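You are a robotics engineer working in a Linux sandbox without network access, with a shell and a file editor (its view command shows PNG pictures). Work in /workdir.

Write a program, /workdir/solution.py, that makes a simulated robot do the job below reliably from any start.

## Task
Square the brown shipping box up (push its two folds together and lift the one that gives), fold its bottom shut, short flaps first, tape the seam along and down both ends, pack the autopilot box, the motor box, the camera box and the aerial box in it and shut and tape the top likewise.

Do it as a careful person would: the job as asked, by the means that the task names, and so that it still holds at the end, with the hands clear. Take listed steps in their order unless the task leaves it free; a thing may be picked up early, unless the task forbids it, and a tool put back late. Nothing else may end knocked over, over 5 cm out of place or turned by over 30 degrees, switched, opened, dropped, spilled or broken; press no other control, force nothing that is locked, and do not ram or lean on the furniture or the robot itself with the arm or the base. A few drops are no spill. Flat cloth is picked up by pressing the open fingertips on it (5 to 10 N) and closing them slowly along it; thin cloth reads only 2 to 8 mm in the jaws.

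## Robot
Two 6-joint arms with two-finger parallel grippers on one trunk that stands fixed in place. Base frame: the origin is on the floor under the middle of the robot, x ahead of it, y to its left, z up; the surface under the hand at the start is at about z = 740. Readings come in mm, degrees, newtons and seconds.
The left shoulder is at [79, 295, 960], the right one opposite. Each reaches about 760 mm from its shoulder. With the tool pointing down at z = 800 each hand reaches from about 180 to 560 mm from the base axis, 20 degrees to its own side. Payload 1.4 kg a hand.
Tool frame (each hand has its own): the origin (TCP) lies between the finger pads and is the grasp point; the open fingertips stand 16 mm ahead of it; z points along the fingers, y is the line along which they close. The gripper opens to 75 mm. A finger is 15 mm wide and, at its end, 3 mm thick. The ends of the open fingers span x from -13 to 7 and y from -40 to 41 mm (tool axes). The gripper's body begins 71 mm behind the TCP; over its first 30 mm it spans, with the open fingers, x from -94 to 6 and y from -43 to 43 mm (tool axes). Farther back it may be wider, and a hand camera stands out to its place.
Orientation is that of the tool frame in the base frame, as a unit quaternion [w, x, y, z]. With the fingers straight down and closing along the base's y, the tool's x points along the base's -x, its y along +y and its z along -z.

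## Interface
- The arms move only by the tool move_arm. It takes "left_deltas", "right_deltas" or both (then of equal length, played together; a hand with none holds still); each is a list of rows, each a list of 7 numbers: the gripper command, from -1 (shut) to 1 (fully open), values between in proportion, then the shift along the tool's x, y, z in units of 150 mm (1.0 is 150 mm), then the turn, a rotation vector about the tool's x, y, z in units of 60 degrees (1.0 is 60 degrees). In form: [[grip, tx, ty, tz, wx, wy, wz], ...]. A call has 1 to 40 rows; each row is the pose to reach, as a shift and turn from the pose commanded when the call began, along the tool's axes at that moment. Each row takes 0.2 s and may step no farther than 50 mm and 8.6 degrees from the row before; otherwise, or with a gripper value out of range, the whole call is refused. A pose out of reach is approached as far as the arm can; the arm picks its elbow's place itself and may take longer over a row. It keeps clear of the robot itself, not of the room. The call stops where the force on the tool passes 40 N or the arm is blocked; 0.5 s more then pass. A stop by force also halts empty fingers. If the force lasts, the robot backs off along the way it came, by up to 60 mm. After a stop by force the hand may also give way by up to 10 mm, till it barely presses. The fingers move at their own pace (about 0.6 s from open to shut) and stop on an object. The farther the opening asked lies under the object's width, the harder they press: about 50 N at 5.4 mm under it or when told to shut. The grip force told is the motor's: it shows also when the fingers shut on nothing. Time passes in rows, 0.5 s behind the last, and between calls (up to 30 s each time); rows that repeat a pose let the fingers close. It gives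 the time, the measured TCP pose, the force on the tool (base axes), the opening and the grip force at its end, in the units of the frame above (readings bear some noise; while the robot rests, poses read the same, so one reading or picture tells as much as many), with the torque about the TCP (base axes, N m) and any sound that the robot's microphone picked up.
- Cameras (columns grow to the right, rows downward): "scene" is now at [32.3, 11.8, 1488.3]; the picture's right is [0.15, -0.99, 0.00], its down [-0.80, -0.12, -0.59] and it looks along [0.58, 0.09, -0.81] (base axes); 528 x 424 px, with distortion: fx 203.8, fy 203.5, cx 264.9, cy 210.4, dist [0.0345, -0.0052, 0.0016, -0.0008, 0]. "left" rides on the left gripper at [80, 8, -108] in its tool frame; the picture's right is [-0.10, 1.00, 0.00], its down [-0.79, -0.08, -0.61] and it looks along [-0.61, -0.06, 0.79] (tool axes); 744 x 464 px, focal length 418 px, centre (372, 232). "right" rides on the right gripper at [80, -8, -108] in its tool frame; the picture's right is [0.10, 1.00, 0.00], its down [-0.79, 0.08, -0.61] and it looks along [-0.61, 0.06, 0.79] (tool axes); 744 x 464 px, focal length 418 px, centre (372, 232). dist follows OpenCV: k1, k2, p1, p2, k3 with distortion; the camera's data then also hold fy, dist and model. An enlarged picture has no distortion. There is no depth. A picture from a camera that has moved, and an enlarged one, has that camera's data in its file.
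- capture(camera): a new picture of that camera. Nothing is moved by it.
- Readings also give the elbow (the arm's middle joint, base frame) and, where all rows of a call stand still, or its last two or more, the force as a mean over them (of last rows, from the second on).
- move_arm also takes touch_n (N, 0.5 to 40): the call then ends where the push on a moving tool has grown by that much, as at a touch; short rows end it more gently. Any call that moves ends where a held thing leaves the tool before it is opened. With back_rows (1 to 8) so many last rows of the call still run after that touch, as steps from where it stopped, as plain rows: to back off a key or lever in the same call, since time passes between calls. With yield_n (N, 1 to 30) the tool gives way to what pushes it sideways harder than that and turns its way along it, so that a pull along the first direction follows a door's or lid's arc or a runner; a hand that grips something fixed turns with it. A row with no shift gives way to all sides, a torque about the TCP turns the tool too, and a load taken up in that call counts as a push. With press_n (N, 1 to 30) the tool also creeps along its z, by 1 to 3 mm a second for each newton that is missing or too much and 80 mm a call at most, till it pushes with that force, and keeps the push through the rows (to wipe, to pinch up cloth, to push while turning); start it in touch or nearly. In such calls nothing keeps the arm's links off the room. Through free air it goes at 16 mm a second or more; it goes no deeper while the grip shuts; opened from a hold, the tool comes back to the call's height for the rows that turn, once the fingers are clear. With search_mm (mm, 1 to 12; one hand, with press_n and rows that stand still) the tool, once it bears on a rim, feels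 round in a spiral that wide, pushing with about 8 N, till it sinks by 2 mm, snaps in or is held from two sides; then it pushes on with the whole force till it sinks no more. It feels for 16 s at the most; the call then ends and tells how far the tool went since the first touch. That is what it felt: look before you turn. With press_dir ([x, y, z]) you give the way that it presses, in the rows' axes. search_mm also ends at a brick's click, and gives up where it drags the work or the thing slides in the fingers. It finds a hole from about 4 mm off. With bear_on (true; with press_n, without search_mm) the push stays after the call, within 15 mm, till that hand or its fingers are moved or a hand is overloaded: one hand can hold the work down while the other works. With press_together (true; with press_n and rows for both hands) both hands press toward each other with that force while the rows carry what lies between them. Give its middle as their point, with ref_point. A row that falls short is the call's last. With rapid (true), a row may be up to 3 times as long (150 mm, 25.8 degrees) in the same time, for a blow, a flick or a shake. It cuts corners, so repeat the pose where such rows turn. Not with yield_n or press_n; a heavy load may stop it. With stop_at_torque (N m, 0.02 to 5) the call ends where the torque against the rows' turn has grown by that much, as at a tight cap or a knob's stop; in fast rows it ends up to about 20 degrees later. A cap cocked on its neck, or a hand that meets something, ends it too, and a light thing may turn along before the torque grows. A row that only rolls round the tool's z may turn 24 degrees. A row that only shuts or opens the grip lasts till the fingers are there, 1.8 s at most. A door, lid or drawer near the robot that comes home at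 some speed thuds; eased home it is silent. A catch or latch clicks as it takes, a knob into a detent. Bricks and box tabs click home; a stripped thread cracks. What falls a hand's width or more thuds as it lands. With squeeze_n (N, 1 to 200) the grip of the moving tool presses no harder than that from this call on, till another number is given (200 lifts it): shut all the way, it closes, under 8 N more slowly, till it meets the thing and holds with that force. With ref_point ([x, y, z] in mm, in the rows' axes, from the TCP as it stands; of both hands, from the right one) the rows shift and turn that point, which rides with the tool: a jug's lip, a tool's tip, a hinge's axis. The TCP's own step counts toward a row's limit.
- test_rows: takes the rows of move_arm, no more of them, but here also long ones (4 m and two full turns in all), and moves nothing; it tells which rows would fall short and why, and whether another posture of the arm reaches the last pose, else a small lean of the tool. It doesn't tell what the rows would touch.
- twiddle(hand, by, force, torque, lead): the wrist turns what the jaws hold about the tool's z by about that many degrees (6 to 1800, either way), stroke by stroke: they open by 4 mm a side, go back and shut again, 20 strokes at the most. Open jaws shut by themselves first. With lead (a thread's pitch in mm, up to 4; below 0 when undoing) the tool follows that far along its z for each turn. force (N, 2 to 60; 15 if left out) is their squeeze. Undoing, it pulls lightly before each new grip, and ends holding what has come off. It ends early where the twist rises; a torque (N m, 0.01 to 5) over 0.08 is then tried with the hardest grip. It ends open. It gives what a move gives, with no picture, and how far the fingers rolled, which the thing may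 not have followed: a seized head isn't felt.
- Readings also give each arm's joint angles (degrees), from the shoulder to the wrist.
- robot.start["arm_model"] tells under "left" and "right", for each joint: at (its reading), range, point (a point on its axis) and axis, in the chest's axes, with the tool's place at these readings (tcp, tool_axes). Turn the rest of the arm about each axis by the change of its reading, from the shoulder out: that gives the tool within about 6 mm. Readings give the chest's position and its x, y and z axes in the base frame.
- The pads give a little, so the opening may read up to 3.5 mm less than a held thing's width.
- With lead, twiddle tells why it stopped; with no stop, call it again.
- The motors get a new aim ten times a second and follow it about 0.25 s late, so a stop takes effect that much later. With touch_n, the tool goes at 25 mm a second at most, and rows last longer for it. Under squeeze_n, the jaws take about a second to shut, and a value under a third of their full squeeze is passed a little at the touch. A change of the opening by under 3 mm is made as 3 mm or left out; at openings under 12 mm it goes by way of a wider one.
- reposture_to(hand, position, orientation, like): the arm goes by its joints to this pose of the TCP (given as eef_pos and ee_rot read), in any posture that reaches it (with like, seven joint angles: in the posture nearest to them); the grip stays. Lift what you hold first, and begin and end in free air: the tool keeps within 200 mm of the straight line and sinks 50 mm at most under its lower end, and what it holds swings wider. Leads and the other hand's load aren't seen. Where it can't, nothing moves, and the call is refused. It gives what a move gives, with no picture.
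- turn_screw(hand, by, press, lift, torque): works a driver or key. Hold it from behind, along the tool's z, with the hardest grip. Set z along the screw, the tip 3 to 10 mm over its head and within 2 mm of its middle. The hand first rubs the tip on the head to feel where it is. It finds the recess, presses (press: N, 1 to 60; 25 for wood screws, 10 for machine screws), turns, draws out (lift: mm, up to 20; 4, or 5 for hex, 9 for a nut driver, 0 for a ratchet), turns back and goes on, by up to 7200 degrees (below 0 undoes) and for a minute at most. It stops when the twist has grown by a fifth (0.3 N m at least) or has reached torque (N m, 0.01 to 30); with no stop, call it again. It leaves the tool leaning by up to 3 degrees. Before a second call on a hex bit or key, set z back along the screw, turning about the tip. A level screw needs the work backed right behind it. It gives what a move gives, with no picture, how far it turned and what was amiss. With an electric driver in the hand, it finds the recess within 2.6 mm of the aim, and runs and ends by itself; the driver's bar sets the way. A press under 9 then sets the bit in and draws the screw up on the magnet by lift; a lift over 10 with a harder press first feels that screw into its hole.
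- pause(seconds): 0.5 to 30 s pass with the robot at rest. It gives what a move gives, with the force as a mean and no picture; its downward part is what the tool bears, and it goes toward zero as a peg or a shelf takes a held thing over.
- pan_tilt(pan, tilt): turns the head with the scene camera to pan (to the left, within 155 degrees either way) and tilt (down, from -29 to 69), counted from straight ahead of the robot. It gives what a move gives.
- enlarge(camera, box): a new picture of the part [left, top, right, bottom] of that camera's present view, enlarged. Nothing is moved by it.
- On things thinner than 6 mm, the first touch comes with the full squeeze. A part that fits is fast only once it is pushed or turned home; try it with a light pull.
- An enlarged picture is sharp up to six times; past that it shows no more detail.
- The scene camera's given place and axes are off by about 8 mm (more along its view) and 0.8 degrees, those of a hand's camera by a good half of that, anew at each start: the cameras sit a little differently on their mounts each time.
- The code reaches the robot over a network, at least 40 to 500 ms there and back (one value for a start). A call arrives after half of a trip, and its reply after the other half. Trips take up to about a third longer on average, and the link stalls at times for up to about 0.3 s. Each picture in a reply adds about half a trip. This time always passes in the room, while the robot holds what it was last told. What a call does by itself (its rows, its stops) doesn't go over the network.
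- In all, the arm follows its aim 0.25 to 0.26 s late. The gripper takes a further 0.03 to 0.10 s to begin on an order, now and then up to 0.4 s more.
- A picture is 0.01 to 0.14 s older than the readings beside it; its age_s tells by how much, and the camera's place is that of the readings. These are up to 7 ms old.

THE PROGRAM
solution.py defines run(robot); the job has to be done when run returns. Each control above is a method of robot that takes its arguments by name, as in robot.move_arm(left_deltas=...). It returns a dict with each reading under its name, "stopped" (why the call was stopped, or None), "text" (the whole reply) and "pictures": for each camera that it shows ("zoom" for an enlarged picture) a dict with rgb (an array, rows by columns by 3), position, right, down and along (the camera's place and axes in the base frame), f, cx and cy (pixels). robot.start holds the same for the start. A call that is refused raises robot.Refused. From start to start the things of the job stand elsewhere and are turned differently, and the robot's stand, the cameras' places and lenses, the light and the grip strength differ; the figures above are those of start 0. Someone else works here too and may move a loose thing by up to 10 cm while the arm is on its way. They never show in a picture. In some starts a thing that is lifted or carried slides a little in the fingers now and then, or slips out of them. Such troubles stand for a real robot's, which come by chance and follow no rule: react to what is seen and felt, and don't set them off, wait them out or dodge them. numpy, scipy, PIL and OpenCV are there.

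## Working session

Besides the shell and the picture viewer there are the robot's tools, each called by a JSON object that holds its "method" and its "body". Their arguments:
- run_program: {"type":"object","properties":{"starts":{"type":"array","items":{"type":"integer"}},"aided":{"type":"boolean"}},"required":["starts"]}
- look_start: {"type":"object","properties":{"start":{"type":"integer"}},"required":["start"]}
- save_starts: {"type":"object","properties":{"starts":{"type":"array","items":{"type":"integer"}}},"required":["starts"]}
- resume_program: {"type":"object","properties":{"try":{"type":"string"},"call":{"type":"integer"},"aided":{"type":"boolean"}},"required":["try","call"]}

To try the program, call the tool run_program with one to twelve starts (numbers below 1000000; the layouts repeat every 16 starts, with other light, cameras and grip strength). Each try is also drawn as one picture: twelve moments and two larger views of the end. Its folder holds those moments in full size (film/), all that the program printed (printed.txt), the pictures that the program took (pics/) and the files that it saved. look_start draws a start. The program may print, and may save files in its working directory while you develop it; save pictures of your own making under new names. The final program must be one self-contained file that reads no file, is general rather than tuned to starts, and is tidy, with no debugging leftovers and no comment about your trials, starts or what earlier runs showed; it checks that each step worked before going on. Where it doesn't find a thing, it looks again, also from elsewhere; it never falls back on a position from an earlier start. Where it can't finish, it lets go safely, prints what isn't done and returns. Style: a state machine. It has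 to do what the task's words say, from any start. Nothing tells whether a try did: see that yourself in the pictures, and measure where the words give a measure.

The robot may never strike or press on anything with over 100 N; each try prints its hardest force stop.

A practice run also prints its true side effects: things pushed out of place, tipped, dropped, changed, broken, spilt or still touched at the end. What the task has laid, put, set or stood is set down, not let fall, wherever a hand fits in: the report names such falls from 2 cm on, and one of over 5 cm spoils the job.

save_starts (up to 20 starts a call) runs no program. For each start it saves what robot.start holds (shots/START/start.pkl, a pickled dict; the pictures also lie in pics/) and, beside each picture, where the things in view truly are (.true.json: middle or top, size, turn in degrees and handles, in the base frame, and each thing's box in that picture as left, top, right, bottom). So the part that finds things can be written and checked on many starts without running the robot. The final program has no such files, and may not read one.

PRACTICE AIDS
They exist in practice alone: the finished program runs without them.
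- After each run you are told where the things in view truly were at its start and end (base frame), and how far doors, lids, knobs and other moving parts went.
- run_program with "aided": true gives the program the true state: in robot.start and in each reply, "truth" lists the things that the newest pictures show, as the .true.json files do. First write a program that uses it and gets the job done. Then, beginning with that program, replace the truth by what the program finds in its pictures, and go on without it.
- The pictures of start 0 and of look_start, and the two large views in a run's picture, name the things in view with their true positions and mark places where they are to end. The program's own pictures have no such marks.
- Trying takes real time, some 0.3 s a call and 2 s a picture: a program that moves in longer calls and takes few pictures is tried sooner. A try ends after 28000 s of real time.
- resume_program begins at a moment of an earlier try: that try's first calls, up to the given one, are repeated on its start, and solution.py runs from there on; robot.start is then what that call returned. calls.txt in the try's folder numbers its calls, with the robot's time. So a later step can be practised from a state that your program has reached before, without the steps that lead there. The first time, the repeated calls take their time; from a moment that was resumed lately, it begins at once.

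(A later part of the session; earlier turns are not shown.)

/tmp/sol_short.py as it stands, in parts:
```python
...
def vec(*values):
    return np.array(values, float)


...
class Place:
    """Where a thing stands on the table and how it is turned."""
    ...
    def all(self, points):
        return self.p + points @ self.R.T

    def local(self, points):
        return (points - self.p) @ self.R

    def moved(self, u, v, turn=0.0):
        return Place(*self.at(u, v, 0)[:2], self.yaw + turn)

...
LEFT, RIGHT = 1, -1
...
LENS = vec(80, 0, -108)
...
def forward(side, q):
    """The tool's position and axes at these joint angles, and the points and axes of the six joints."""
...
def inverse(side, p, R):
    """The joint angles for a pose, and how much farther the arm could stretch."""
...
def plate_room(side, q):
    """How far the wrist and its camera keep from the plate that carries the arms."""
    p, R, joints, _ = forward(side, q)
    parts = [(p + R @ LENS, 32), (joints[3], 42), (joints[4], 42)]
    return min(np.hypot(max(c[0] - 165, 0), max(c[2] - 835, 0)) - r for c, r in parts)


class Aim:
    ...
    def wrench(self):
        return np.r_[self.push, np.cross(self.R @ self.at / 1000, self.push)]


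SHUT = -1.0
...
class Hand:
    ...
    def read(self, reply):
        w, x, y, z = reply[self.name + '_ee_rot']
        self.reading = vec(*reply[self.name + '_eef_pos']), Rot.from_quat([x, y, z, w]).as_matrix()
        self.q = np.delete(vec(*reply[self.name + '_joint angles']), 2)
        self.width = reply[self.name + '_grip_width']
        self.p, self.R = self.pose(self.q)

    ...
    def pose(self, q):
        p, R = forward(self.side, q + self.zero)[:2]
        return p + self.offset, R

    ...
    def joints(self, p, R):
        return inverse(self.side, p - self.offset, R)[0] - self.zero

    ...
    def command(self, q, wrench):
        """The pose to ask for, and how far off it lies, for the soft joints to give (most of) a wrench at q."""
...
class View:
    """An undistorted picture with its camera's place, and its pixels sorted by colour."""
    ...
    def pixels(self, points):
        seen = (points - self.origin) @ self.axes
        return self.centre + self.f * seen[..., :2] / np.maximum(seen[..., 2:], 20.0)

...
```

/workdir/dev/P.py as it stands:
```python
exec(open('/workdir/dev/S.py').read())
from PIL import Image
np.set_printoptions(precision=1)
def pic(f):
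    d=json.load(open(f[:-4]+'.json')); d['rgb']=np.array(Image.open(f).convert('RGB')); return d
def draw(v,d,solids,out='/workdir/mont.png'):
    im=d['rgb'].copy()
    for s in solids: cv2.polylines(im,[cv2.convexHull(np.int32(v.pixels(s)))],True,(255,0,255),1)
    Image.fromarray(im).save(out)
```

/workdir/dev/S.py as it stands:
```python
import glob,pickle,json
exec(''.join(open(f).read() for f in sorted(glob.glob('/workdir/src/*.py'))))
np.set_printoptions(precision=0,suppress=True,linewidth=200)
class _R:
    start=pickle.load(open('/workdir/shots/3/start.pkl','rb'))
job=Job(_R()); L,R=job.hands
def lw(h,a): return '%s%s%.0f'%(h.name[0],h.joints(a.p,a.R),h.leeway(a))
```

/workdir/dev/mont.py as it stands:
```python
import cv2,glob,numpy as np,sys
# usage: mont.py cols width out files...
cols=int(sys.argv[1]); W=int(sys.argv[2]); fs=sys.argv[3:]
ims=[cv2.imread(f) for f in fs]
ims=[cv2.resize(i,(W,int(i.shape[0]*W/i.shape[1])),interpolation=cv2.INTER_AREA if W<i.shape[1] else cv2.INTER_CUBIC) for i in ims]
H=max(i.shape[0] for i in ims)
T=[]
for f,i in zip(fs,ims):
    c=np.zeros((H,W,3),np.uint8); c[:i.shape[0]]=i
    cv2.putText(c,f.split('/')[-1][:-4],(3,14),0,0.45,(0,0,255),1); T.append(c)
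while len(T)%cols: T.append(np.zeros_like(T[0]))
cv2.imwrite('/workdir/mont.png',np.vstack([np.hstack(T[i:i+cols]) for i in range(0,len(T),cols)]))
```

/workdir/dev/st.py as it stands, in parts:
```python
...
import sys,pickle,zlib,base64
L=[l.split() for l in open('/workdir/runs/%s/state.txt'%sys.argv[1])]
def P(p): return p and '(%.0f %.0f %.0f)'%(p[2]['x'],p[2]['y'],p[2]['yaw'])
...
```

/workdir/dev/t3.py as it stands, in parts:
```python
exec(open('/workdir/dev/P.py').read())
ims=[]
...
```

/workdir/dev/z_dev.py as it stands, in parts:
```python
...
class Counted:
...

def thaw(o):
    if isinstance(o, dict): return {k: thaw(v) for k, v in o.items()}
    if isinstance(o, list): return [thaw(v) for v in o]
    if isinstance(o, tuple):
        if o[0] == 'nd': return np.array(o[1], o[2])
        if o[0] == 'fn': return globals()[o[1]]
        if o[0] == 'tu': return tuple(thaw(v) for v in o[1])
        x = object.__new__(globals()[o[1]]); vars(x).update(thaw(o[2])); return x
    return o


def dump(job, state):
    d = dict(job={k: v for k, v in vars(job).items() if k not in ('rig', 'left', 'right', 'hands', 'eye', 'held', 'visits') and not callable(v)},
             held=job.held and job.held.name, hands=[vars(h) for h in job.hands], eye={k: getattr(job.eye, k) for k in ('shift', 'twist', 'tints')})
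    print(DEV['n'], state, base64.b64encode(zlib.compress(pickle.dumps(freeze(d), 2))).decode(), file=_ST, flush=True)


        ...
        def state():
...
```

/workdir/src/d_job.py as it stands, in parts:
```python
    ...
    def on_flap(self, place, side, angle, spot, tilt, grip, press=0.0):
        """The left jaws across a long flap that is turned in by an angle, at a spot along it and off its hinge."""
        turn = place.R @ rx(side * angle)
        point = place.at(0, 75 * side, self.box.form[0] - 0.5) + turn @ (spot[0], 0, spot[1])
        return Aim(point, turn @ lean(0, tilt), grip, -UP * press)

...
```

```bash
cd /workdir; R=$(ls -d runs/* | tail -1); echo $R; grep -v "^ roll\|withdraw\|pick:\|take_gun" $R/log.txt | cut -c1-190 | sed -n '14,200p' | sed 's/back_b=90 //; s/front_b=90 //; s/right_b=9[0-2]//; s/leftW=88//' | awk '/== turn /{f=1} f || /!!|STOP|near/'
```

```text
runs/078_start19
 snap #345 near  left_b=96 right_b=93 {'centre': [410.0, -106.0, 866.0], 'yaw': -35.0, 'tilt': 90}
== turn #360 t589
 see #362 shipping ok [0.92] (458 -44 -35) [177 90 90 90] err(4 -1 0) front_t=5  left_b=96 right_b=93
 .turn:1365 #363 t596 L[554 16 944] e[-1 0 2] r0 F[-3 1 0] w0 R[330 -83 939] e[-2 1 -3] r0 F[2 1 2] w0 
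 see #364 shipping NO [0.92] (458 -44 -35) [177 90 90 90] err(4 -1 0) front_t=5  left_b=96 right_b=93
 .turn:1366 #365 t600 L[572 -34 936] e[0 2 -6] r1 F[4 -3 -1] w0 R[326 -20 942] e[-2 0 0] r0 F[2 0 -2] w0 
== turn #365 t600
 see #367 shipping ok [0.94] (456 -43 -64) [177 90 90 90] err(4 -3 0) front_t=5  left_b=96 right_b=93
== turn_over #367 t604
 .turn_over:1388 #368 t607 L[343 58 888] e[0 -1 -2] r0 F[1 2 1] w0 R[463 -195 888] e[-2 0 -2] r0 F[-2 -1 0] w0 
 see #369 shipping NO [0.94] (456 -43 -64) [177 90 90 90] err(4 -3 0) front_t=5  left_b=96 right_b=93
 .turn_over:1389 #370 t609 L[347 50 830] e[0 0 1] r0 F[0 0 2] w0 R[458 -187 830] e[-2 0 1] r0 F[0 0 1] w0 
 .turn_over:1391 #374 t613 L[355 31 830] e[0 -3 2] r0 F[-4 7 1] w0 R[451 -168 826] e[-1 2 -2] r0 F[8 -7 -2] w0 
 .turn_over:1394 #375 t618 L[354 128 918] e[-1 0 0] r0 F[2 5 0] w0 R[354 -95 919] e[-1 3 1] r1 F[2 -8 -1] w0 
 snap #376 hang front_t=4  left_b=94  {'centre': [393.0, 19.0, 918.0], 'yaw': -90.0, 'tilt': 159}
 .turn_over:1396 #377 t620 L[389 130 889] e[-3 2 -8] r1 F[-5 6 -2] w0 R[386 -93 897] e[-6 5 0] r1 F[-6 -7 0] w0 
 snap #378 roll front_t=4  left_b=94  {'centre': [425.0, 20.0, 903.0], 'yaw': -91.0, 'tilt': 167}
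 .turn_over:1398 #379 t625 L[462 126 840] e[14 -2 11] r3 F[4 9 1] w0 R[467 -93 844] e[19 5 15] r5 F[3 -8 2] w0 
 .turn_over:1399 #380 t627 L[446 162 832] e[-2 -1 -3] r1 F[2 0 -2] w0 R[449 -132 832] e[1 1 -3] r0 F[2 1 -1] w0 
== check_over #380 t627
 outlines [np.float64(0.85), np.float64(0.94)]
 see #383 shipping ok [0.93] (491 14 -88) [92 4] err(-1 -6 1) front_t=4  left_b=94
== stand #383 t630
 .stand:1324 #384 t634 L[363 186 823] e[-2 0 1] r1 F[1 1 4] w50 R[370 -160 820] e[-5 0 -2] r1 F[0 -1 2] w50 
 see #385 shipping NO [0.94] (491 14 -88) [92 4] err(-1 -6 1) front_t=4  left_b=94 
 .stand:1325 #386 t636 L[346 134 797] e[-3 0 0] r1 F[0 1 3] w50 R[350 -109 796] e[-5 -1 -1] r1 F[0 -1 2] w50 
 .stand:1327 #389 t640 L[396 123 797] e[2 -1 0] r0 F[0 1 -2] w50 R[405 -93 801] e[4 4 5] r1 F[-1 -1 1] w50 
 .stand:1330 #391 t643 L[398 121 800] e[3 -3 3] r1 F[-1 0 2] w3 R[402 -96 797] e[2 1 1] r1 F[0 0 0] w3 
 .stand:1335 #392 t646 L[382 104 890] e[9 -2 2] r2 F[-3 2 -1] w3 R[380 -119 891] e[4 -3 3] r2 F[-4 -2 -1] w3 
 .stand:1337 #393 t649 L[382 104 895] e[1 -2 1] r0 F[1 -1 0] w14 
 .stand:1339 #395 t652 L[381 106 895] e[0 0 1] r1 F[1 0 0] w2 
 .stand:1337 #396 t655 R[384 -115 895] e[0 1 1] r0 F[2 2 1] w14 
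 .stand:1339 #397 t656 R[385 -116 896] e[1 0 2] r1 F[2 2 1] w3 
 .stand:1340 #398 t659 L[430 86 913] e[21 0 17] r6 F[-2 2 5] w2 R[428 -137 906] e[20 -1 10] r5 F[-2 -2 0] w3 
 .stand:1342 #400 t662 L[383 85 920] e[-15 -1 -15] r4 F[0 1 -2] w30 R[384 -136 928] e[-14 0 -7] r4 F[-2 -1 -2] w30 
== check_stand #400 t662
 outlines [np.float64(0.9), np.float64(0.79)]
 see #403 shipping ok [0.9] (451 -21 -87) [104 0 0 0] 
== pack #403 t665
 see #405 shipping ok [0.9] (451 -20 -87) [104 0 0 0] 
 .slide:1430 #406 t674 L[374 -5 950] e[-1 -1 0] r0 F[-2 2 -2] w50 
 see #407 shipping NO [0.92] (451 -20 -87) [104 0 0 0] front_t=4  left_b=93 
 .slide:1431 #408 t676 L[375 -7 889] e[-1 -4 1] r0 F[0 0 1] w50 
 .slide:1433 #411 t682 L[315 37 887] e[0 2 -1] r0 F[2 0 -1] w3 
 .slide:1435 #414 t686 L[317 34 962] e[2 -1 2] r0 F[0 0 -2] w46 
== pack #414 t686
 see #416 shipping ok [0.91] (386 19 -87) [104 0 0 0] 
 see #417 autopilot ok [0.92] (311 263 -89) err(0 0 0) 
 hand #420 autopilot [0.97] vs scene (-1 0 0) err(-1 0 0)
 .pack:1774 #424 t709 L[397 -3 953] e[-1 0 2] r0 F[-3 2 -2] w53 
 see #425 shipping NO [0.9] (386 19 -87) [104 0 0 0] front_t=4  left_b=93 
 held 0.99 [-4.3 0 0 ] [-2.5 0.8 -5.8]
 .pack:1779 #430 t716 L[428 -5 816] e[-1 2 -2] r0 F[-1 0 2] w53 
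 .pack:1781 #432 t719 L[430 -7 762] e[2 0 5] r1 F[0 0 2] w53 
 snap #433 in front_t=4  left_b=93  {'centre': [467.0, 26.0, 792.0], 'yaw': -89.0, 'tilt': 90}
 .pack:1792 #435 t723 L[400 -1 940] e[-2 2 -5] r1 F[1 -1 -1] w20 
 snap #436 out front_t=4   {'centre': [467.0, 27.0, 792.0], 'yaw': -89.0, 'tilt': 90}
 items {'aut': (array([47., 42., 22]), 4)}
== pack #437 t723
 see #439 shipping ok [0.89] (387 21 -87) [104 0 0 0] 
 see #440 motor ok [0.86] (581 229 -6) err(-1 -1 2) 
 hand #443 motor [0.92] vs scene (4 0 -3) err(3 -1 -1)
 .put:1150 #449 t748 L[310 254 805] e[0 -2 1] r0 F[2 2 0] w54 
 .put:1151 #450 t750 L[309 255 754] e[-1 -1 1] r0 F[0 0 3] w54 
 .put:1154 #451 t752 L[310 255 806] e[0 -1 2] r1 F[0 0 -1] w75 
== pack #451 t752
 see #453 shipping ok [0.89] (387 22 -88) [104 0 0 0] 
 see #454 motor ok [0.86] (310 259 -87) err(0 -2 2) 
 hand #457 motor [0.9] vs scene (0 -2 -6) err(0 -4 -4)
 .pack:1774 #461 t775 L[377 18 960] e[0 -3 1] r0 F[-5 3 -3] w54 
 see #462 shipping NO [0.88] (387 22 -88) [104 0 0 0] front_t=4  left_b=93 
 held 0.97 [-1.7 -0.8 0 ] [-2.1 1 -0.6]
 .pack:1779 #465 t780 L[354 36 829] e[-1 4 4] r0 F[1 0 0] w54 
 .pack:1781 #467 t783 L[366 23 781] e[12 -10 17] r3 F[-2 2 3] w54 
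 snap #468 in front_t=3  left_b=92  {'centre': [468.0, 26.0, 794.0], 'yaw': -89.0, 'tilt': 89}
 .pack:1792 #470 t787 L[381 21 951] e[3 -2 -2] r1 F[2 -1 0] w20 
 snap #471 out  left_b=92  {'centre': [468.0, 27.0, 792.0], 'yaw': -89.0, 'tilt': 90}
 items {'aut': (array([54., 45., 22]), 2), 'mot': (array([-11., -27., 24]), -89)}
== pack #472 t787
 see #474 shipping ok [0.88] (390 22 -88) [104 0 0 0] 
 see #475 camera ok [0.99] (309 362 -88) err(-2 -2 1) 
 hand #477 camera [0.98] vs scene (0 1 -2) err(-2 -1 -1)
 .pack:1774 #483 t813 L[377 -17 957] e[-3 -5 4] r1 F[-4 3 -2] w45 
 see #484 shipping NO [0.9] (390 22 -88) [104 0 0 0]  left_b=92 
 held 0.89 [-0.8 0.8 0 ] [-3.2 2.1 0.3]
 .pack:1779 #488 t819 L[355 -17 820] e[1 3 0] r1 F[0 -1 1] w45 
 .pack:1781 #490 t822 L[356 -20 764] e[2 -1 5] r0 F[-1 0 2] w45 
 snap #491 in  left_b=92  {'centre': [468.0, 27.0, 792.0], 'yaw': -89.0, 'tilt': 90}
 .pack:1792 #493 t827 L[382 -10 943] e[1 2 -6] r1 F[-4 5 -3] w20 
 snap #494 out   {'centre': [468.0, 27.0, 792.0], 'yaw': -89.0, 'tilt': 90}
 items {'aut': (array([54., 43., 22]), 2), 'mot': (array([-11., -29., 23]), -89), 'cam': (array([54., -38., 25]), 5)}
== pack #495 t827
 see #497 shipping ok [0.88] (389 21 -88) [104 0 0 0] 
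 see #498 aerial ok [0.88] (398 262 -92) err(-1 -1 -3) 
 hand #500 aerial [0.98] vs scene (-2 -2 1) err(-2 -3 -2)
 .pack:1774 #504 t850 L[402 30 954] e[0 -2 4] r1 F[-3 3 -2] w35 
 see #505 shipping ok [0.91] (388 11 -89) [104 0 0 0]  left_b=92 
 held 1.0 [-0.8 -2.7 0 ] [-1.7 -0.4 -2.4]
 .pack:1779 #509 t856 L[431 53 815] e[-1 3 -1] r1 F[-2 5 1] w35 
 .pack:1781 #511 t859 L[438 43 769] e[6 -6 15] r2 F[2 0 2] w35 
 snap #512 in  left_b=92  {'centre': [473.0, 15.0, 792.0], 'yaw': -91.0, 'tilt': 89}
 .pack:1792 #514 t864 L[402 35 939] e[0 0 -6] r0 F[3 -3 1] w20 
 snap #515 out  left_b=90  {'centre': [482.0, 13.0, 792.0], 'yaw': -94.0, 'tilt': 90}
 items {'aut': (array([63., 51., 22]), -2), 'mot': (array([-7., -18., 24]), 88), 'cam': (array([58., -30., 25]), 0), 'aer': (array([-50., 49., 22]), -2)}
== pack #516 t864
== short_flaps #516 t864
 see #518 shipping ok [0.91] (404 15 -92) [104 -3 0 0]  left_b=90
 .short_flaps:1467 #519 t874 L[434 173 902] e[0 1 -1] r0 F[0 0 1] w0 R[418 -144 901] e[-2 0 -2] r1 F[1 0 1] w0 
 see #520 shipping NO [0.91] (404 15 -92) [104 -3 0 0]  left_b=90 
 .short_flaps:1468 #521 t876 L[431 138 897] e[-1 -1 -2] r1 F[2 0 1] w0 R[420 -111 898] e[-1 1 -2] r0 F[3 0 1] w0 
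 .short_flaps:1471 #525 t880 L[430 126 900] e[-1 1 0] r0 F[2 2 -1] w0 R[421 -97 902] e[-1 0 2] r0 F[-2 -2 0] w0 
 .short_flaps:1471 #526 t881 L[431 113 896] e[0 6 -1] r1 F[-2 3 -1] w0 R[425 -84 900] e[3 -5 3] r1 F[-2 -5 0] w0 
 .short_flaps:1471 #527 t883 L[432 93 891] e[1 3 1] r1 F[0 4 3] w0 R[425 -68 890] e[1 -6 0] r1 F[-2 -4 2] w0 
 .short_flaps:1471 #528 t884 L[431 77 880] e[2 1 2] r0 F[-3 5 2] w0 R[425 -51 876] e[0 -3 -2] r1 F[-4 -5 2] w0 
 .short_flaps:1471 #529 t885 L[430 68 864] e[1 1 3] r0 F[-1 3 5] w0 R[424 -42 861] e[0 -3 0] r1 F[-2 -4 3] w0 
 .short_flaps:1471 #530 t886 L[430 62 842] e[1 0 1] r0 F[1 2 5] w0 R[424 -39 840] e[0 -4 -1] r1 F[-1 -2 4] w0 
 .short_flaps:1471 #531 t888 L[427 65 819] e[-2 -1 -2] r0 F[-2 2 3] w0 R[422 -36 820] e[-3 3 -1] r1 F[-3 -1 2] w0 
 .short_flaps:1471 #532 t889 L[427 79 801] e[-2 2 -1] r1 F[0 -1 2] w0 R[421 -48 801] e[-4 1 -2] r1 F[-3 -1 3] w0 
 .short_flaps:1471 #533 t890 L[430 84 795] e[0 -1 1] r0 F[-3 0 2] w0 R[427 -51 800] e[4 7 6] r2 F[-3 0 4] w0 
 snap #535  left_b=90 left_t=144  right_t=137 {'centre': [482.0, 13.0, 792.0], 'yaw': -94.0, 'tilt': 90}
 .short_flaps:1482 #536 t897 L[433 120 927] e[1 1 -1] r1 F[0 0 -2] w0 R[423 -91 926] e[0 0 -2] r0 F[0 1 -2] w0 
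== swivel #536 t897
 see #538 shipping ok [0.91] (403 14 -92) [104 87 0 0]  left_b=90 left_t=85 right_t=82
 .slide:1430 #539 t907 L[328 38 949] e[-1 1 -1] r0 F[-2 0 0] w50 
 see #540 shipping NO [0.93] (403 14 -92) [104 87 0 0]  left_b=90 left_t=85  right_t=82
 .slide:1431 #541 t909 L[328 37 888] e[-1 0 0] r0 F[0 0 2] w50 
 .slide:1433 #542 t914 L[397 -163 892] e[-1 1 5] r1 F[-3 4 1] w3 
 .slide:1435 #545 t919 L[401 -167 954] e[3 -3 -5] r1 F[-2 5 -2] w46 
== swivel #545 t919
 see #547 shipping ok [0.92] (454 -108 -36) [104 87 0 0] err(0 -1 0)  left_t=85  right_t=82
== long_flaps #547 t924
 .long_flaps:1500 #548 t929 L[306 -91 908] e[1 2 -2] r0 F[-1 2 2] w46 
 see #549 shipping NO [0.93] (454 -108 -36) [104 87 0 0] err(0 -1 0)  left_b=90 left_t=85  right_t=82
 .long_flaps:1501 #550 t931 L[340 -117 888] e[2 -1 1] r0 F[-1 0 1] w46 
 .long_flaps:1503 #553 t935 L[338 -118 888] e[1 -2 1] r0 F[0 2 0] w3 
 .long_flaps:1506 #556 t940 L[357 -82 853] e[-5 1 -3] r1 F[-4 0 11] w3 
 snap #558 back_t=74 leftW=90 left_b=90 left_t=89  right_t=88 {'centre': [504.0, -45.0, 792.0], 'yaw': -36.0, 'tilt': 90}
 .long_flaps:1510 #559 t949 L[330 -54 893] e[-2 2 0] r0 F[1 -3 -1] w19 
 .long_flaps:1500 #560 t952 L[393 30 905] e[2 0 1] r0 F[-2 0 2] w48 
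 see #561 shipping NO [0.94] (454 -108 -36) [104 87 42 0] err(-4 -2 0) back_t=42 leftW=90 left_b=90 left_t=87  right_t=86
 .long_flaps:1501 #562 t954 L[427 5 890] e[1 0 0] r0 F[-2 2 2] w48 
 .long_flaps:1503 #563 t956 L[428 5 889] e[1 0 -1] r0 F[0 1 1] w3 
 TEXT #567 left hand out of reach, approached as far as the arm can: row 13 (row 13: the arm would meet the robot's body; short by 15.0 mm and 5.0 degrees)
 .long_flaps:1506 #567 t962 L[401 -31 860] e[0 0 0] r0 F[-2 2 9] w3 STOP it would meet the robot
!! Trouble a move was stopped: it would meet the robot [('long_flaps', 1506), ('do', 395)]
== let_go #567 t962
 .relax:1810 #568 t964 L[406 -31 868] e[5 0 7] r6 F[-1 0 0] w3 R[304 -421 1006] e[-1 0 2] r0 F[1 -1 0] w0 
 .let_go:1833 #569 t965 L[406 -30 867] e[5 1 6] r5 F[0 0 -1] w25 
 .draw_back:1816 #570 t967 L[361 -11 885] e[7 3 4] r5 F[2 -2 -2] w25 
 .draw_back:1816 #571 t968 R[285 -416 1067] e[-3 -2 1] r1 F[-1 1 -3] w0 
== swivel #571 t968
 see #574 shipping ok [0.81] (451 -115 -32) [104 87 42 0] err(-3 -2 0) back_t=41 front_t=33 leftW=90 left_t=87  right_t=86
== long_flaps #574 t976
 .long_flaps:1500 #575 t981 L[323 -73 893] e[-1 -2 0] r0 F[-1 2 2] w48 
 see #576 shipping NO [0.74, 0.84] (451 -115 -32) [104 87 42 0] err(-3 -2 0) back_t=41 front_t=33 leftW=90 left_b=90 left_t=87  right_t=86
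 .long_flaps:1501 #577 t983 L[349 -107 874] e[-1 -1 -2] r0 F[-2 2 2] w48 
 .long_flaps:1503 #579 t986 L[351 -108 877] e[0 -2 1] r0 F[-1 2 0] w3 
 .long_flaps:1506 #582 t990 L[355 -95 854] e[-2 0 -2] r1 F[-2 1 9] w3 
 snap #584 back_t=74 front_t=33 leftW=90 left_b=90 left_t=89  right_t=88 {'centre': [496.0, -47.0, 792.0], 'yaw': -33.0, 'tilt': 90}
 .long_flaps:1510 #585 t999 L[326 -72 896] e[2 0 3] r1 F[1 -2 -1] w19 
 .long_flaps:1500 #586 t1002 L[380 19 903] e[1 -1 0] r0 F[-2 0 -1] w48 
 see #587 shipping NO [0.77, 0.85] (451 -115 -32) [104 87 42 0] err(-4 -4 1) back_t=42 front_t=33 leftW=90 left_b=90 left_t=87  right_t=86
 .long_flaps:1501 #588 t1004 L[416 -4 891] e[0 0 0] r0 F[-3 1 0] w48 
 .long_flaps:1503 #589 t1006 L[417 -4 890] e[1 0 -1] r0 F[-1 0 1] w0 
!! Trouble a long flap was missed [('long_flaps', 1505)]
== let_go #589 t1006
```

```bash
cd /workdir; ls runs/078_start19/pics/*.png | tr '\n' ' ' | sed 's#runs/078_start19/pics/##g; s/.png//g'
```

```text
266_scene 267_left 269_zoom 271_zoom 279_zoom 282_zoom 284_zoom 391_zoom 406_zoom 407_zoom 409_zoom 411_zoom 414_zoom 416_zoom 424_zoom 426_zoom 430_zoom 431_zoom 433_zoom 451_zoom 452_zoom 454_zoom 456_zoom 466_zoom 467_zoom 470_left 475_zoom 479_zoom 484_zoom 485_left 487_zoom 488_left 490_zoom 491_zoom 494_left 505_zoom 506_zoom 509_left 514_zoom 516_zoom 520_zoom 521_left 523_zoom 524_left 527_zoom 528_zoom 530_left 537_zoom 540_zoom 544_zoom 545_left 547_zoom 548_left 550_zoom 551_zoom 554_left 559_zoom 562_zoom 566_zoom 567_left 569_zoom 570_left 572_zoom 574_zoom 590_zoom 593_zoom 595_zoom 602_zoom 605_zoom 614_zoom 617_zoom 630_zoom 633_zoom 641_zoom 644_zoom 651_zoom 653_zoom 661_zoom 665_zoom 
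```

```bash
cd /workdir; P=runs/078_start19/pics; python3 dev/mont.py 3 528 $P/520_zoom.png $P/566_zoom.png $P/521_left.png $P/414_zoom.png $P/416_zoom.png $P/567_left.png
```

```text
(no output)
```

View /workdir/mont.png

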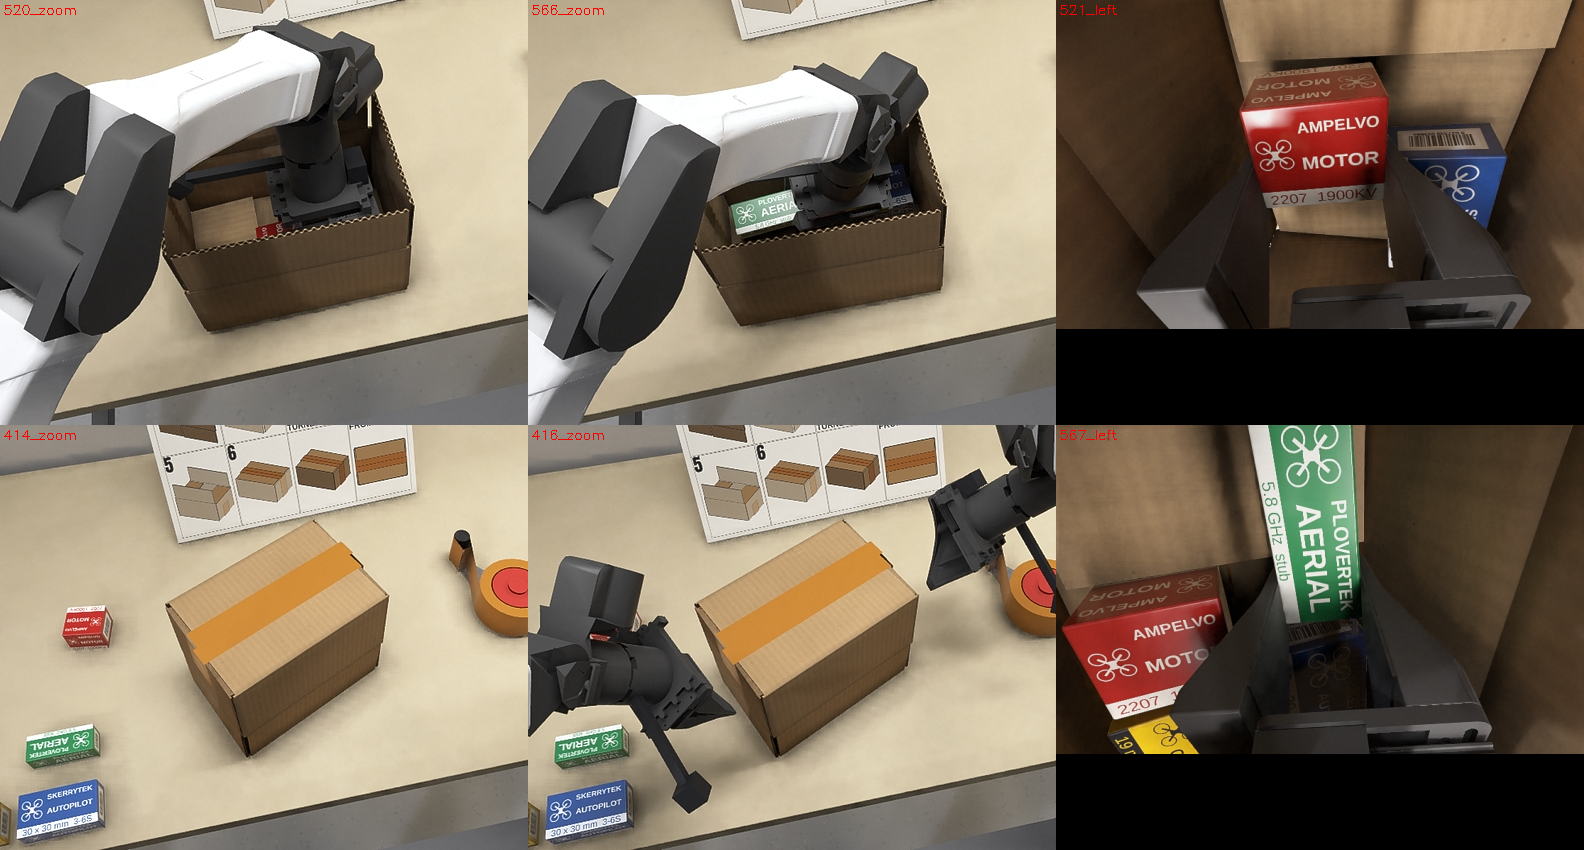

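```bash
cd /workdir; P=runs/071_start19/pics; python3 dev/mont.py 4 400 $(ls $P/*zoom.png | head -12)
```

```text
(no output)
```

View /workdir/mont.png

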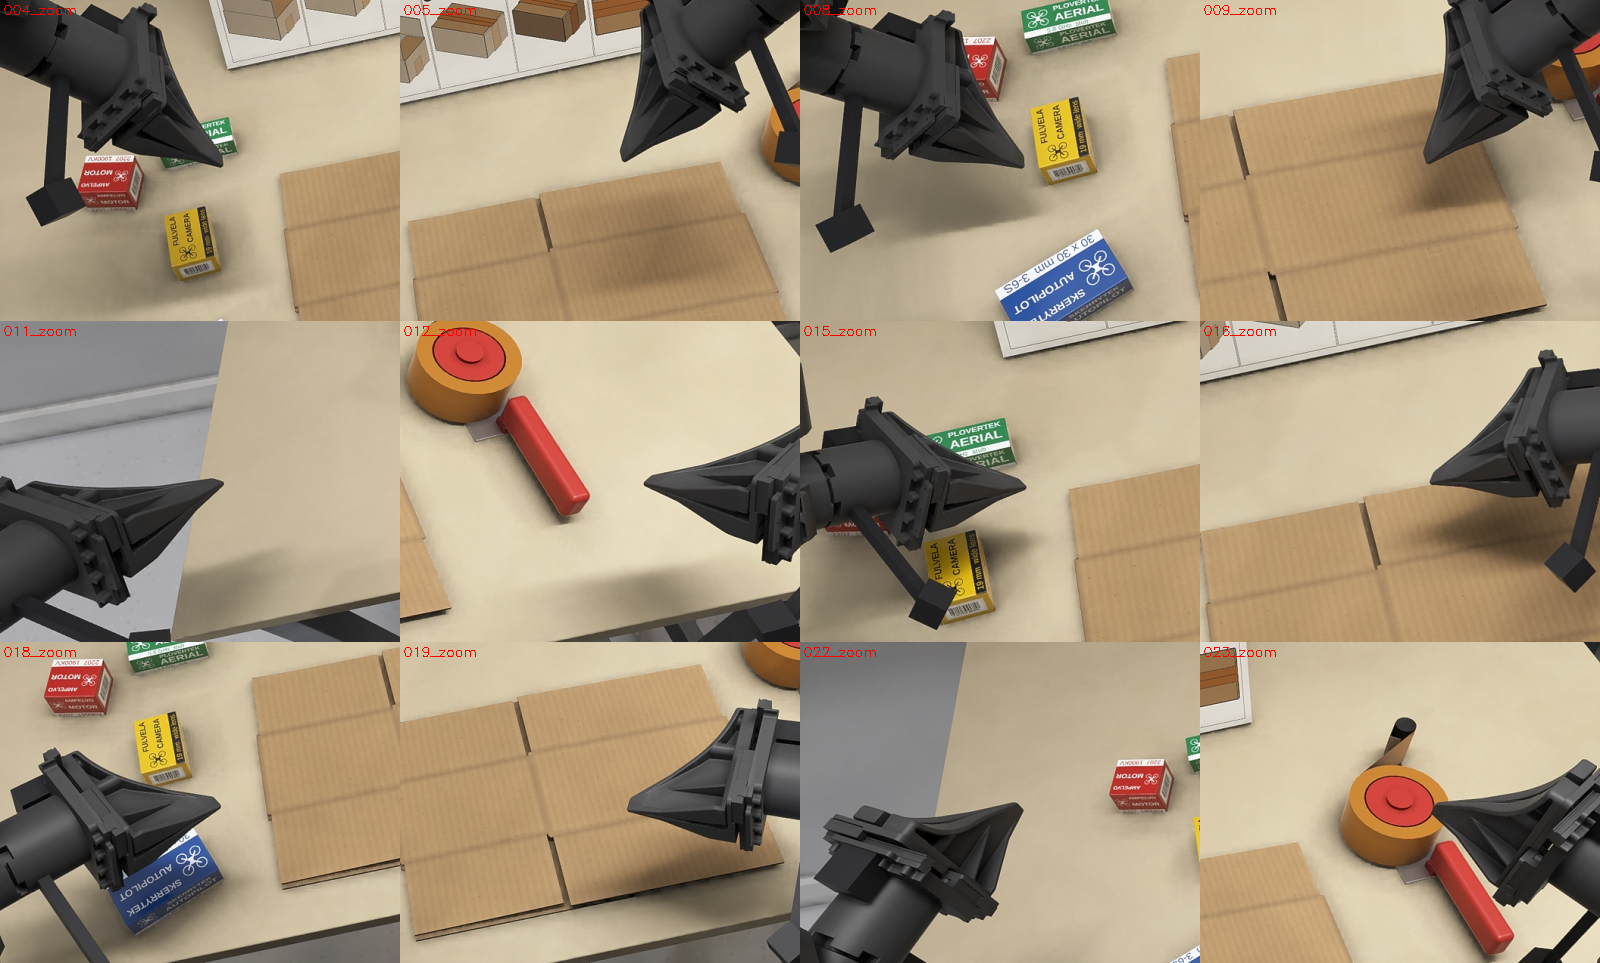

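```bash
cd /workdir; cat > dev/T.py <<'E'
exec(open('/workdir/dev/P.py').read())
import base64,zlib
_s=open('/workdir/dev/z_dev.py').read()
exec(_s[_s.index('def thaw'):_s.index('def dump')])
def load(run,call):
    l=[x for x in open('/workdir/runs/%s/state.txt'%run) if x.startswith('%d '%call)][-1].split()
    d=thaw(pickle.loads(zlib.decompress(base64.b64decode(l[2]))))
    vars(job).update(d['job']); vars(job.eye).update(d['eye'])
    job.held=next((t for t in job.loose+[job.gun] if t.name==d['held']),None)
    for h,v in zip(job.hands,d['hands']): vars(h).update(v); h.bulk=np.reshape(h.bulk,(-1,4))
E
cat > /tmp/t1.py <<'E'
exec(open('/workdir/dev/T.py').read())
load('078_start19',451)
d=pic('runs/078_start19/pics/520_zoom.png'); v=View(d,0,job.eye.shift,job.eye.twist)
pl=Place(468,26,-89).moved(0,-76.75)
K=3
im=cv2.resize(d['rgb'],None,fx=K,fy=K,interpolation=cv2.INTER_CUBIC)
im=np.uint8(255*(im/255.)**0.6)
for z in (101,177):
    P=pl.all(vec([-110,-75,z],[110,-75,z],[110,75,z],[-110,75,z]))
    cv2.polylines(im,[np.int32(v.pixels(P)*K)],True,(255,0,255),1)
c=json.load(open('runs/078_start19/pics/521_left.json')); print(c['position'],pl.local(vec(*c['position'])))
cv2.circle(im,tuple(np.int32(v.pixels(vec(*c['position']))*K)),4,(0,255,0),1)
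cv2.circle(im,tuple(np.int32(v.pixels(vec(366,23,781))*K)),4,(0,255,255),1)
print(L.zero,L.offset)
Image.fromarray(im[60:1000,380:1350]).save('mont.png')
E
python3 /tmp/t1.py
```

```text
[400.6, 106.0, 897.6] [-81.2  10.8 157.6]
[ 0.4  0.1  0.6 -0.4  0.9  1.7] [ 2.4 -0.3  1.7]
```

View /workdir/mont.png

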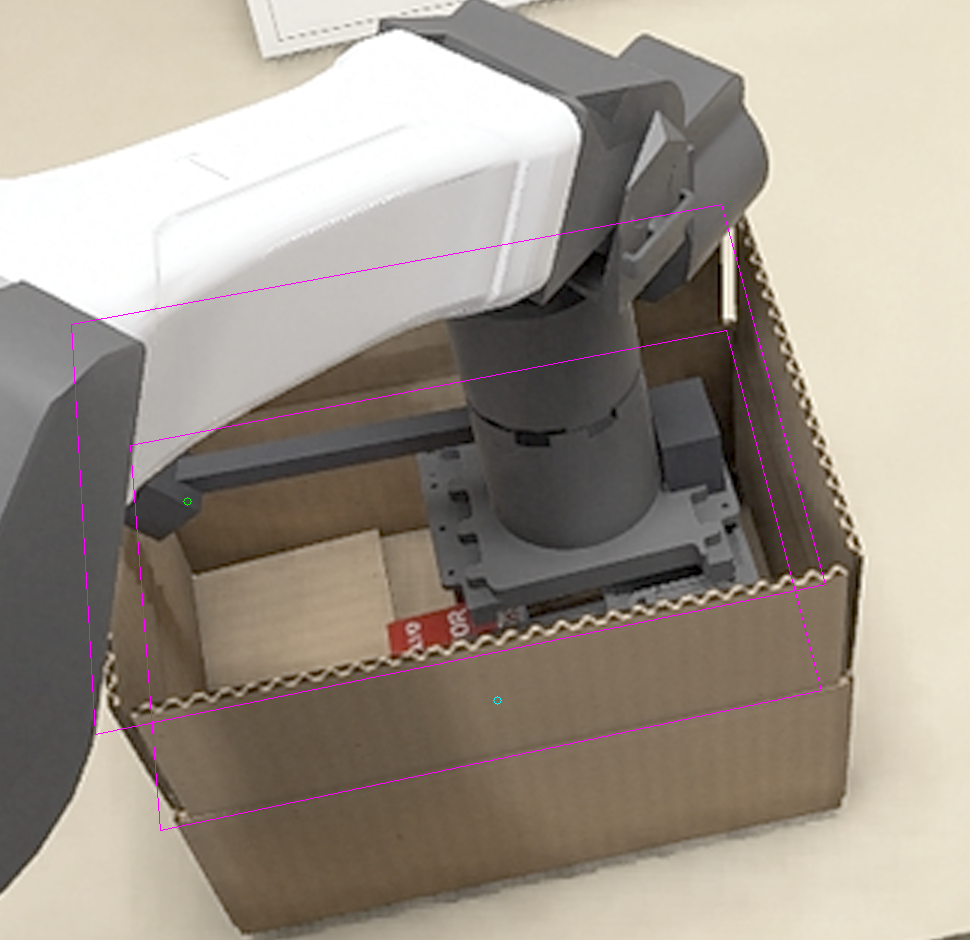

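```bash
cd /workdir; cat > /tmp/t1.py <<'E'
exec(open('/workdir/dev/T.py').read())
load('078_start19',547)
np.set_printoptions(precision=0)
def show(a,tag):
    q=L.joints(a.p,a.R); pose=L.command(q,a.wrench()); 
    for nm,(p,M) in (('aim',forward(LEFT,q)[:2]),('cmd',pose[:2])):
        qq=inverse(LEFT,p,M)[0]; J=forward(LEFT,qq)[2]
        print(tag,nm,qq,'cam',p+M@LENS,'elbow',J[2],'wrist',J[3],'sw',J[4],'body',p+M@(-94,0,-90),'room %.0f'%plate_room(LEFT,qq))
for place,rim,t in ((job.box.place,104.5,'top'),(Place(459,-42,-35),177,'bot')):
  job.box.form=(rim,87,42,0)
  for tilt in (80,72):
    for ang in (49,66,74):
        show(job.on_flap(place,1,ang,(-104,51),tilt,SHUT,8),'%s t%d a%d'%(t,tilt,ang))
E
python3 /tmp/t1.py | grep cmd; grep -h "would meet" runs/0[4-7]*/log.txt | grep TEXT | sed 's/.*row [0-9]*: //' | cut -c1-60 | sed 's/short by.*//' | sort | uniq -c
```

```text
top t80 a49 cmd [ 57.  38. 143. -69. 117. -46.] cam [306. 117. 813.] elbow [ 159.  148. 1169.] wrist [190. 100. 924.] sw [228.  42. 897.] body [280. -33. 899.] room 46
top t80 a66 cmd [ 60.  47. 139. -78. 122. -64.] cam [313. 111. 819.] elbow [ 166.  116. 1140.] wrist [182.  87. 890.] sw [218.  26. 868.] body [265. -52. 862.] room 16
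top t80 a74 cmd [ 61.  51. 137. -86. 124. -73.] cam [319. 102. 829.] elbow [ 169.  103. 1127.] wrist [182.  80. 876.] sw [217.  17. 861.] body [263. -61. 857.] room 2
top t72 a49 cmd [ 59.  34. 139. -55. 124. -42.] cam [294. 110. 828.] elbow [ 146.  158. 1180.] wrist [194.  79. 945.] sw [228.  23. 911.] body [287. -46. 907.] room 57
top t72 a66 cmd [ 62.  44. 135. -68. 131. -60.] cam [300. 101. 830.] elbow [ 155.  119. 1149.] wrist [184.  65. 904.] sw [216.   4. 877.] body [272. -67. 868.] room 24
top t72 a74 cmd [ 63.  49. 133. -78. 133. -71.] cam [306.  91. 838.] elbow [ 159.  104. 1133.] wrist [182.  57. 887.] sw [215.  -7. 869.] body [271. -78. 864.] room 12
bot t80 a49 cmd [ 49.  12. 154. -54. 111. -47.] cam [303. 179. 882.] elbow [ 107.  245. 1219.] wrist [184. 155. 996.] sw [229. 103. 969.] body [282.  29. 969.] room 106
bot t80 a66 cmd [ 53.  22. 154. -68. 116. -64.] cam [311. 173. 889.] elbow [ 132.  203. 1204.] wrist [177. 143. 964.] sw [219.  86. 940.] body [268.  10. 934.] room 76
bot t80 a74 cmd [ 55.  28. 153. -75. 118. -73.] cam [315. 170. 891.] elbow [ 144.  182. 1193.] wrist [175. 139. 946.] sw [216.  81. 925.] body [264.   4. 914.] room 62
bot t72 a49 cmd [ 52.   9. 149. -41. 118. -44.] cam [292. 171. 898.] elbow [  98.  252. 1221.] wrist [ 189.  135. 1016.] sw [230.  83. 983.] body [290.  15. 977.] room 110
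bot t72 a66 cmd [ 56.  20. 149. -58. 126. -62.] cam [299. 163. 901.] elbow [ 122.  207. 1207.] wrist [180. 121. 977.] sw [218.  64. 950.] body [276.  -6. 940.] room 84
bot t72 a74 cmd [ 57.  27. 149. -68. 128. -71.] cam [302. 159. 901.] elbow [ 135.  182. 1195.] wrist [177. 117. 955.] sw [215.  58. 932.] body [272. -12. 920.] room 67
     16 the arm would meet the other arm; 
      5 the arm would meet the robot's body; 
```

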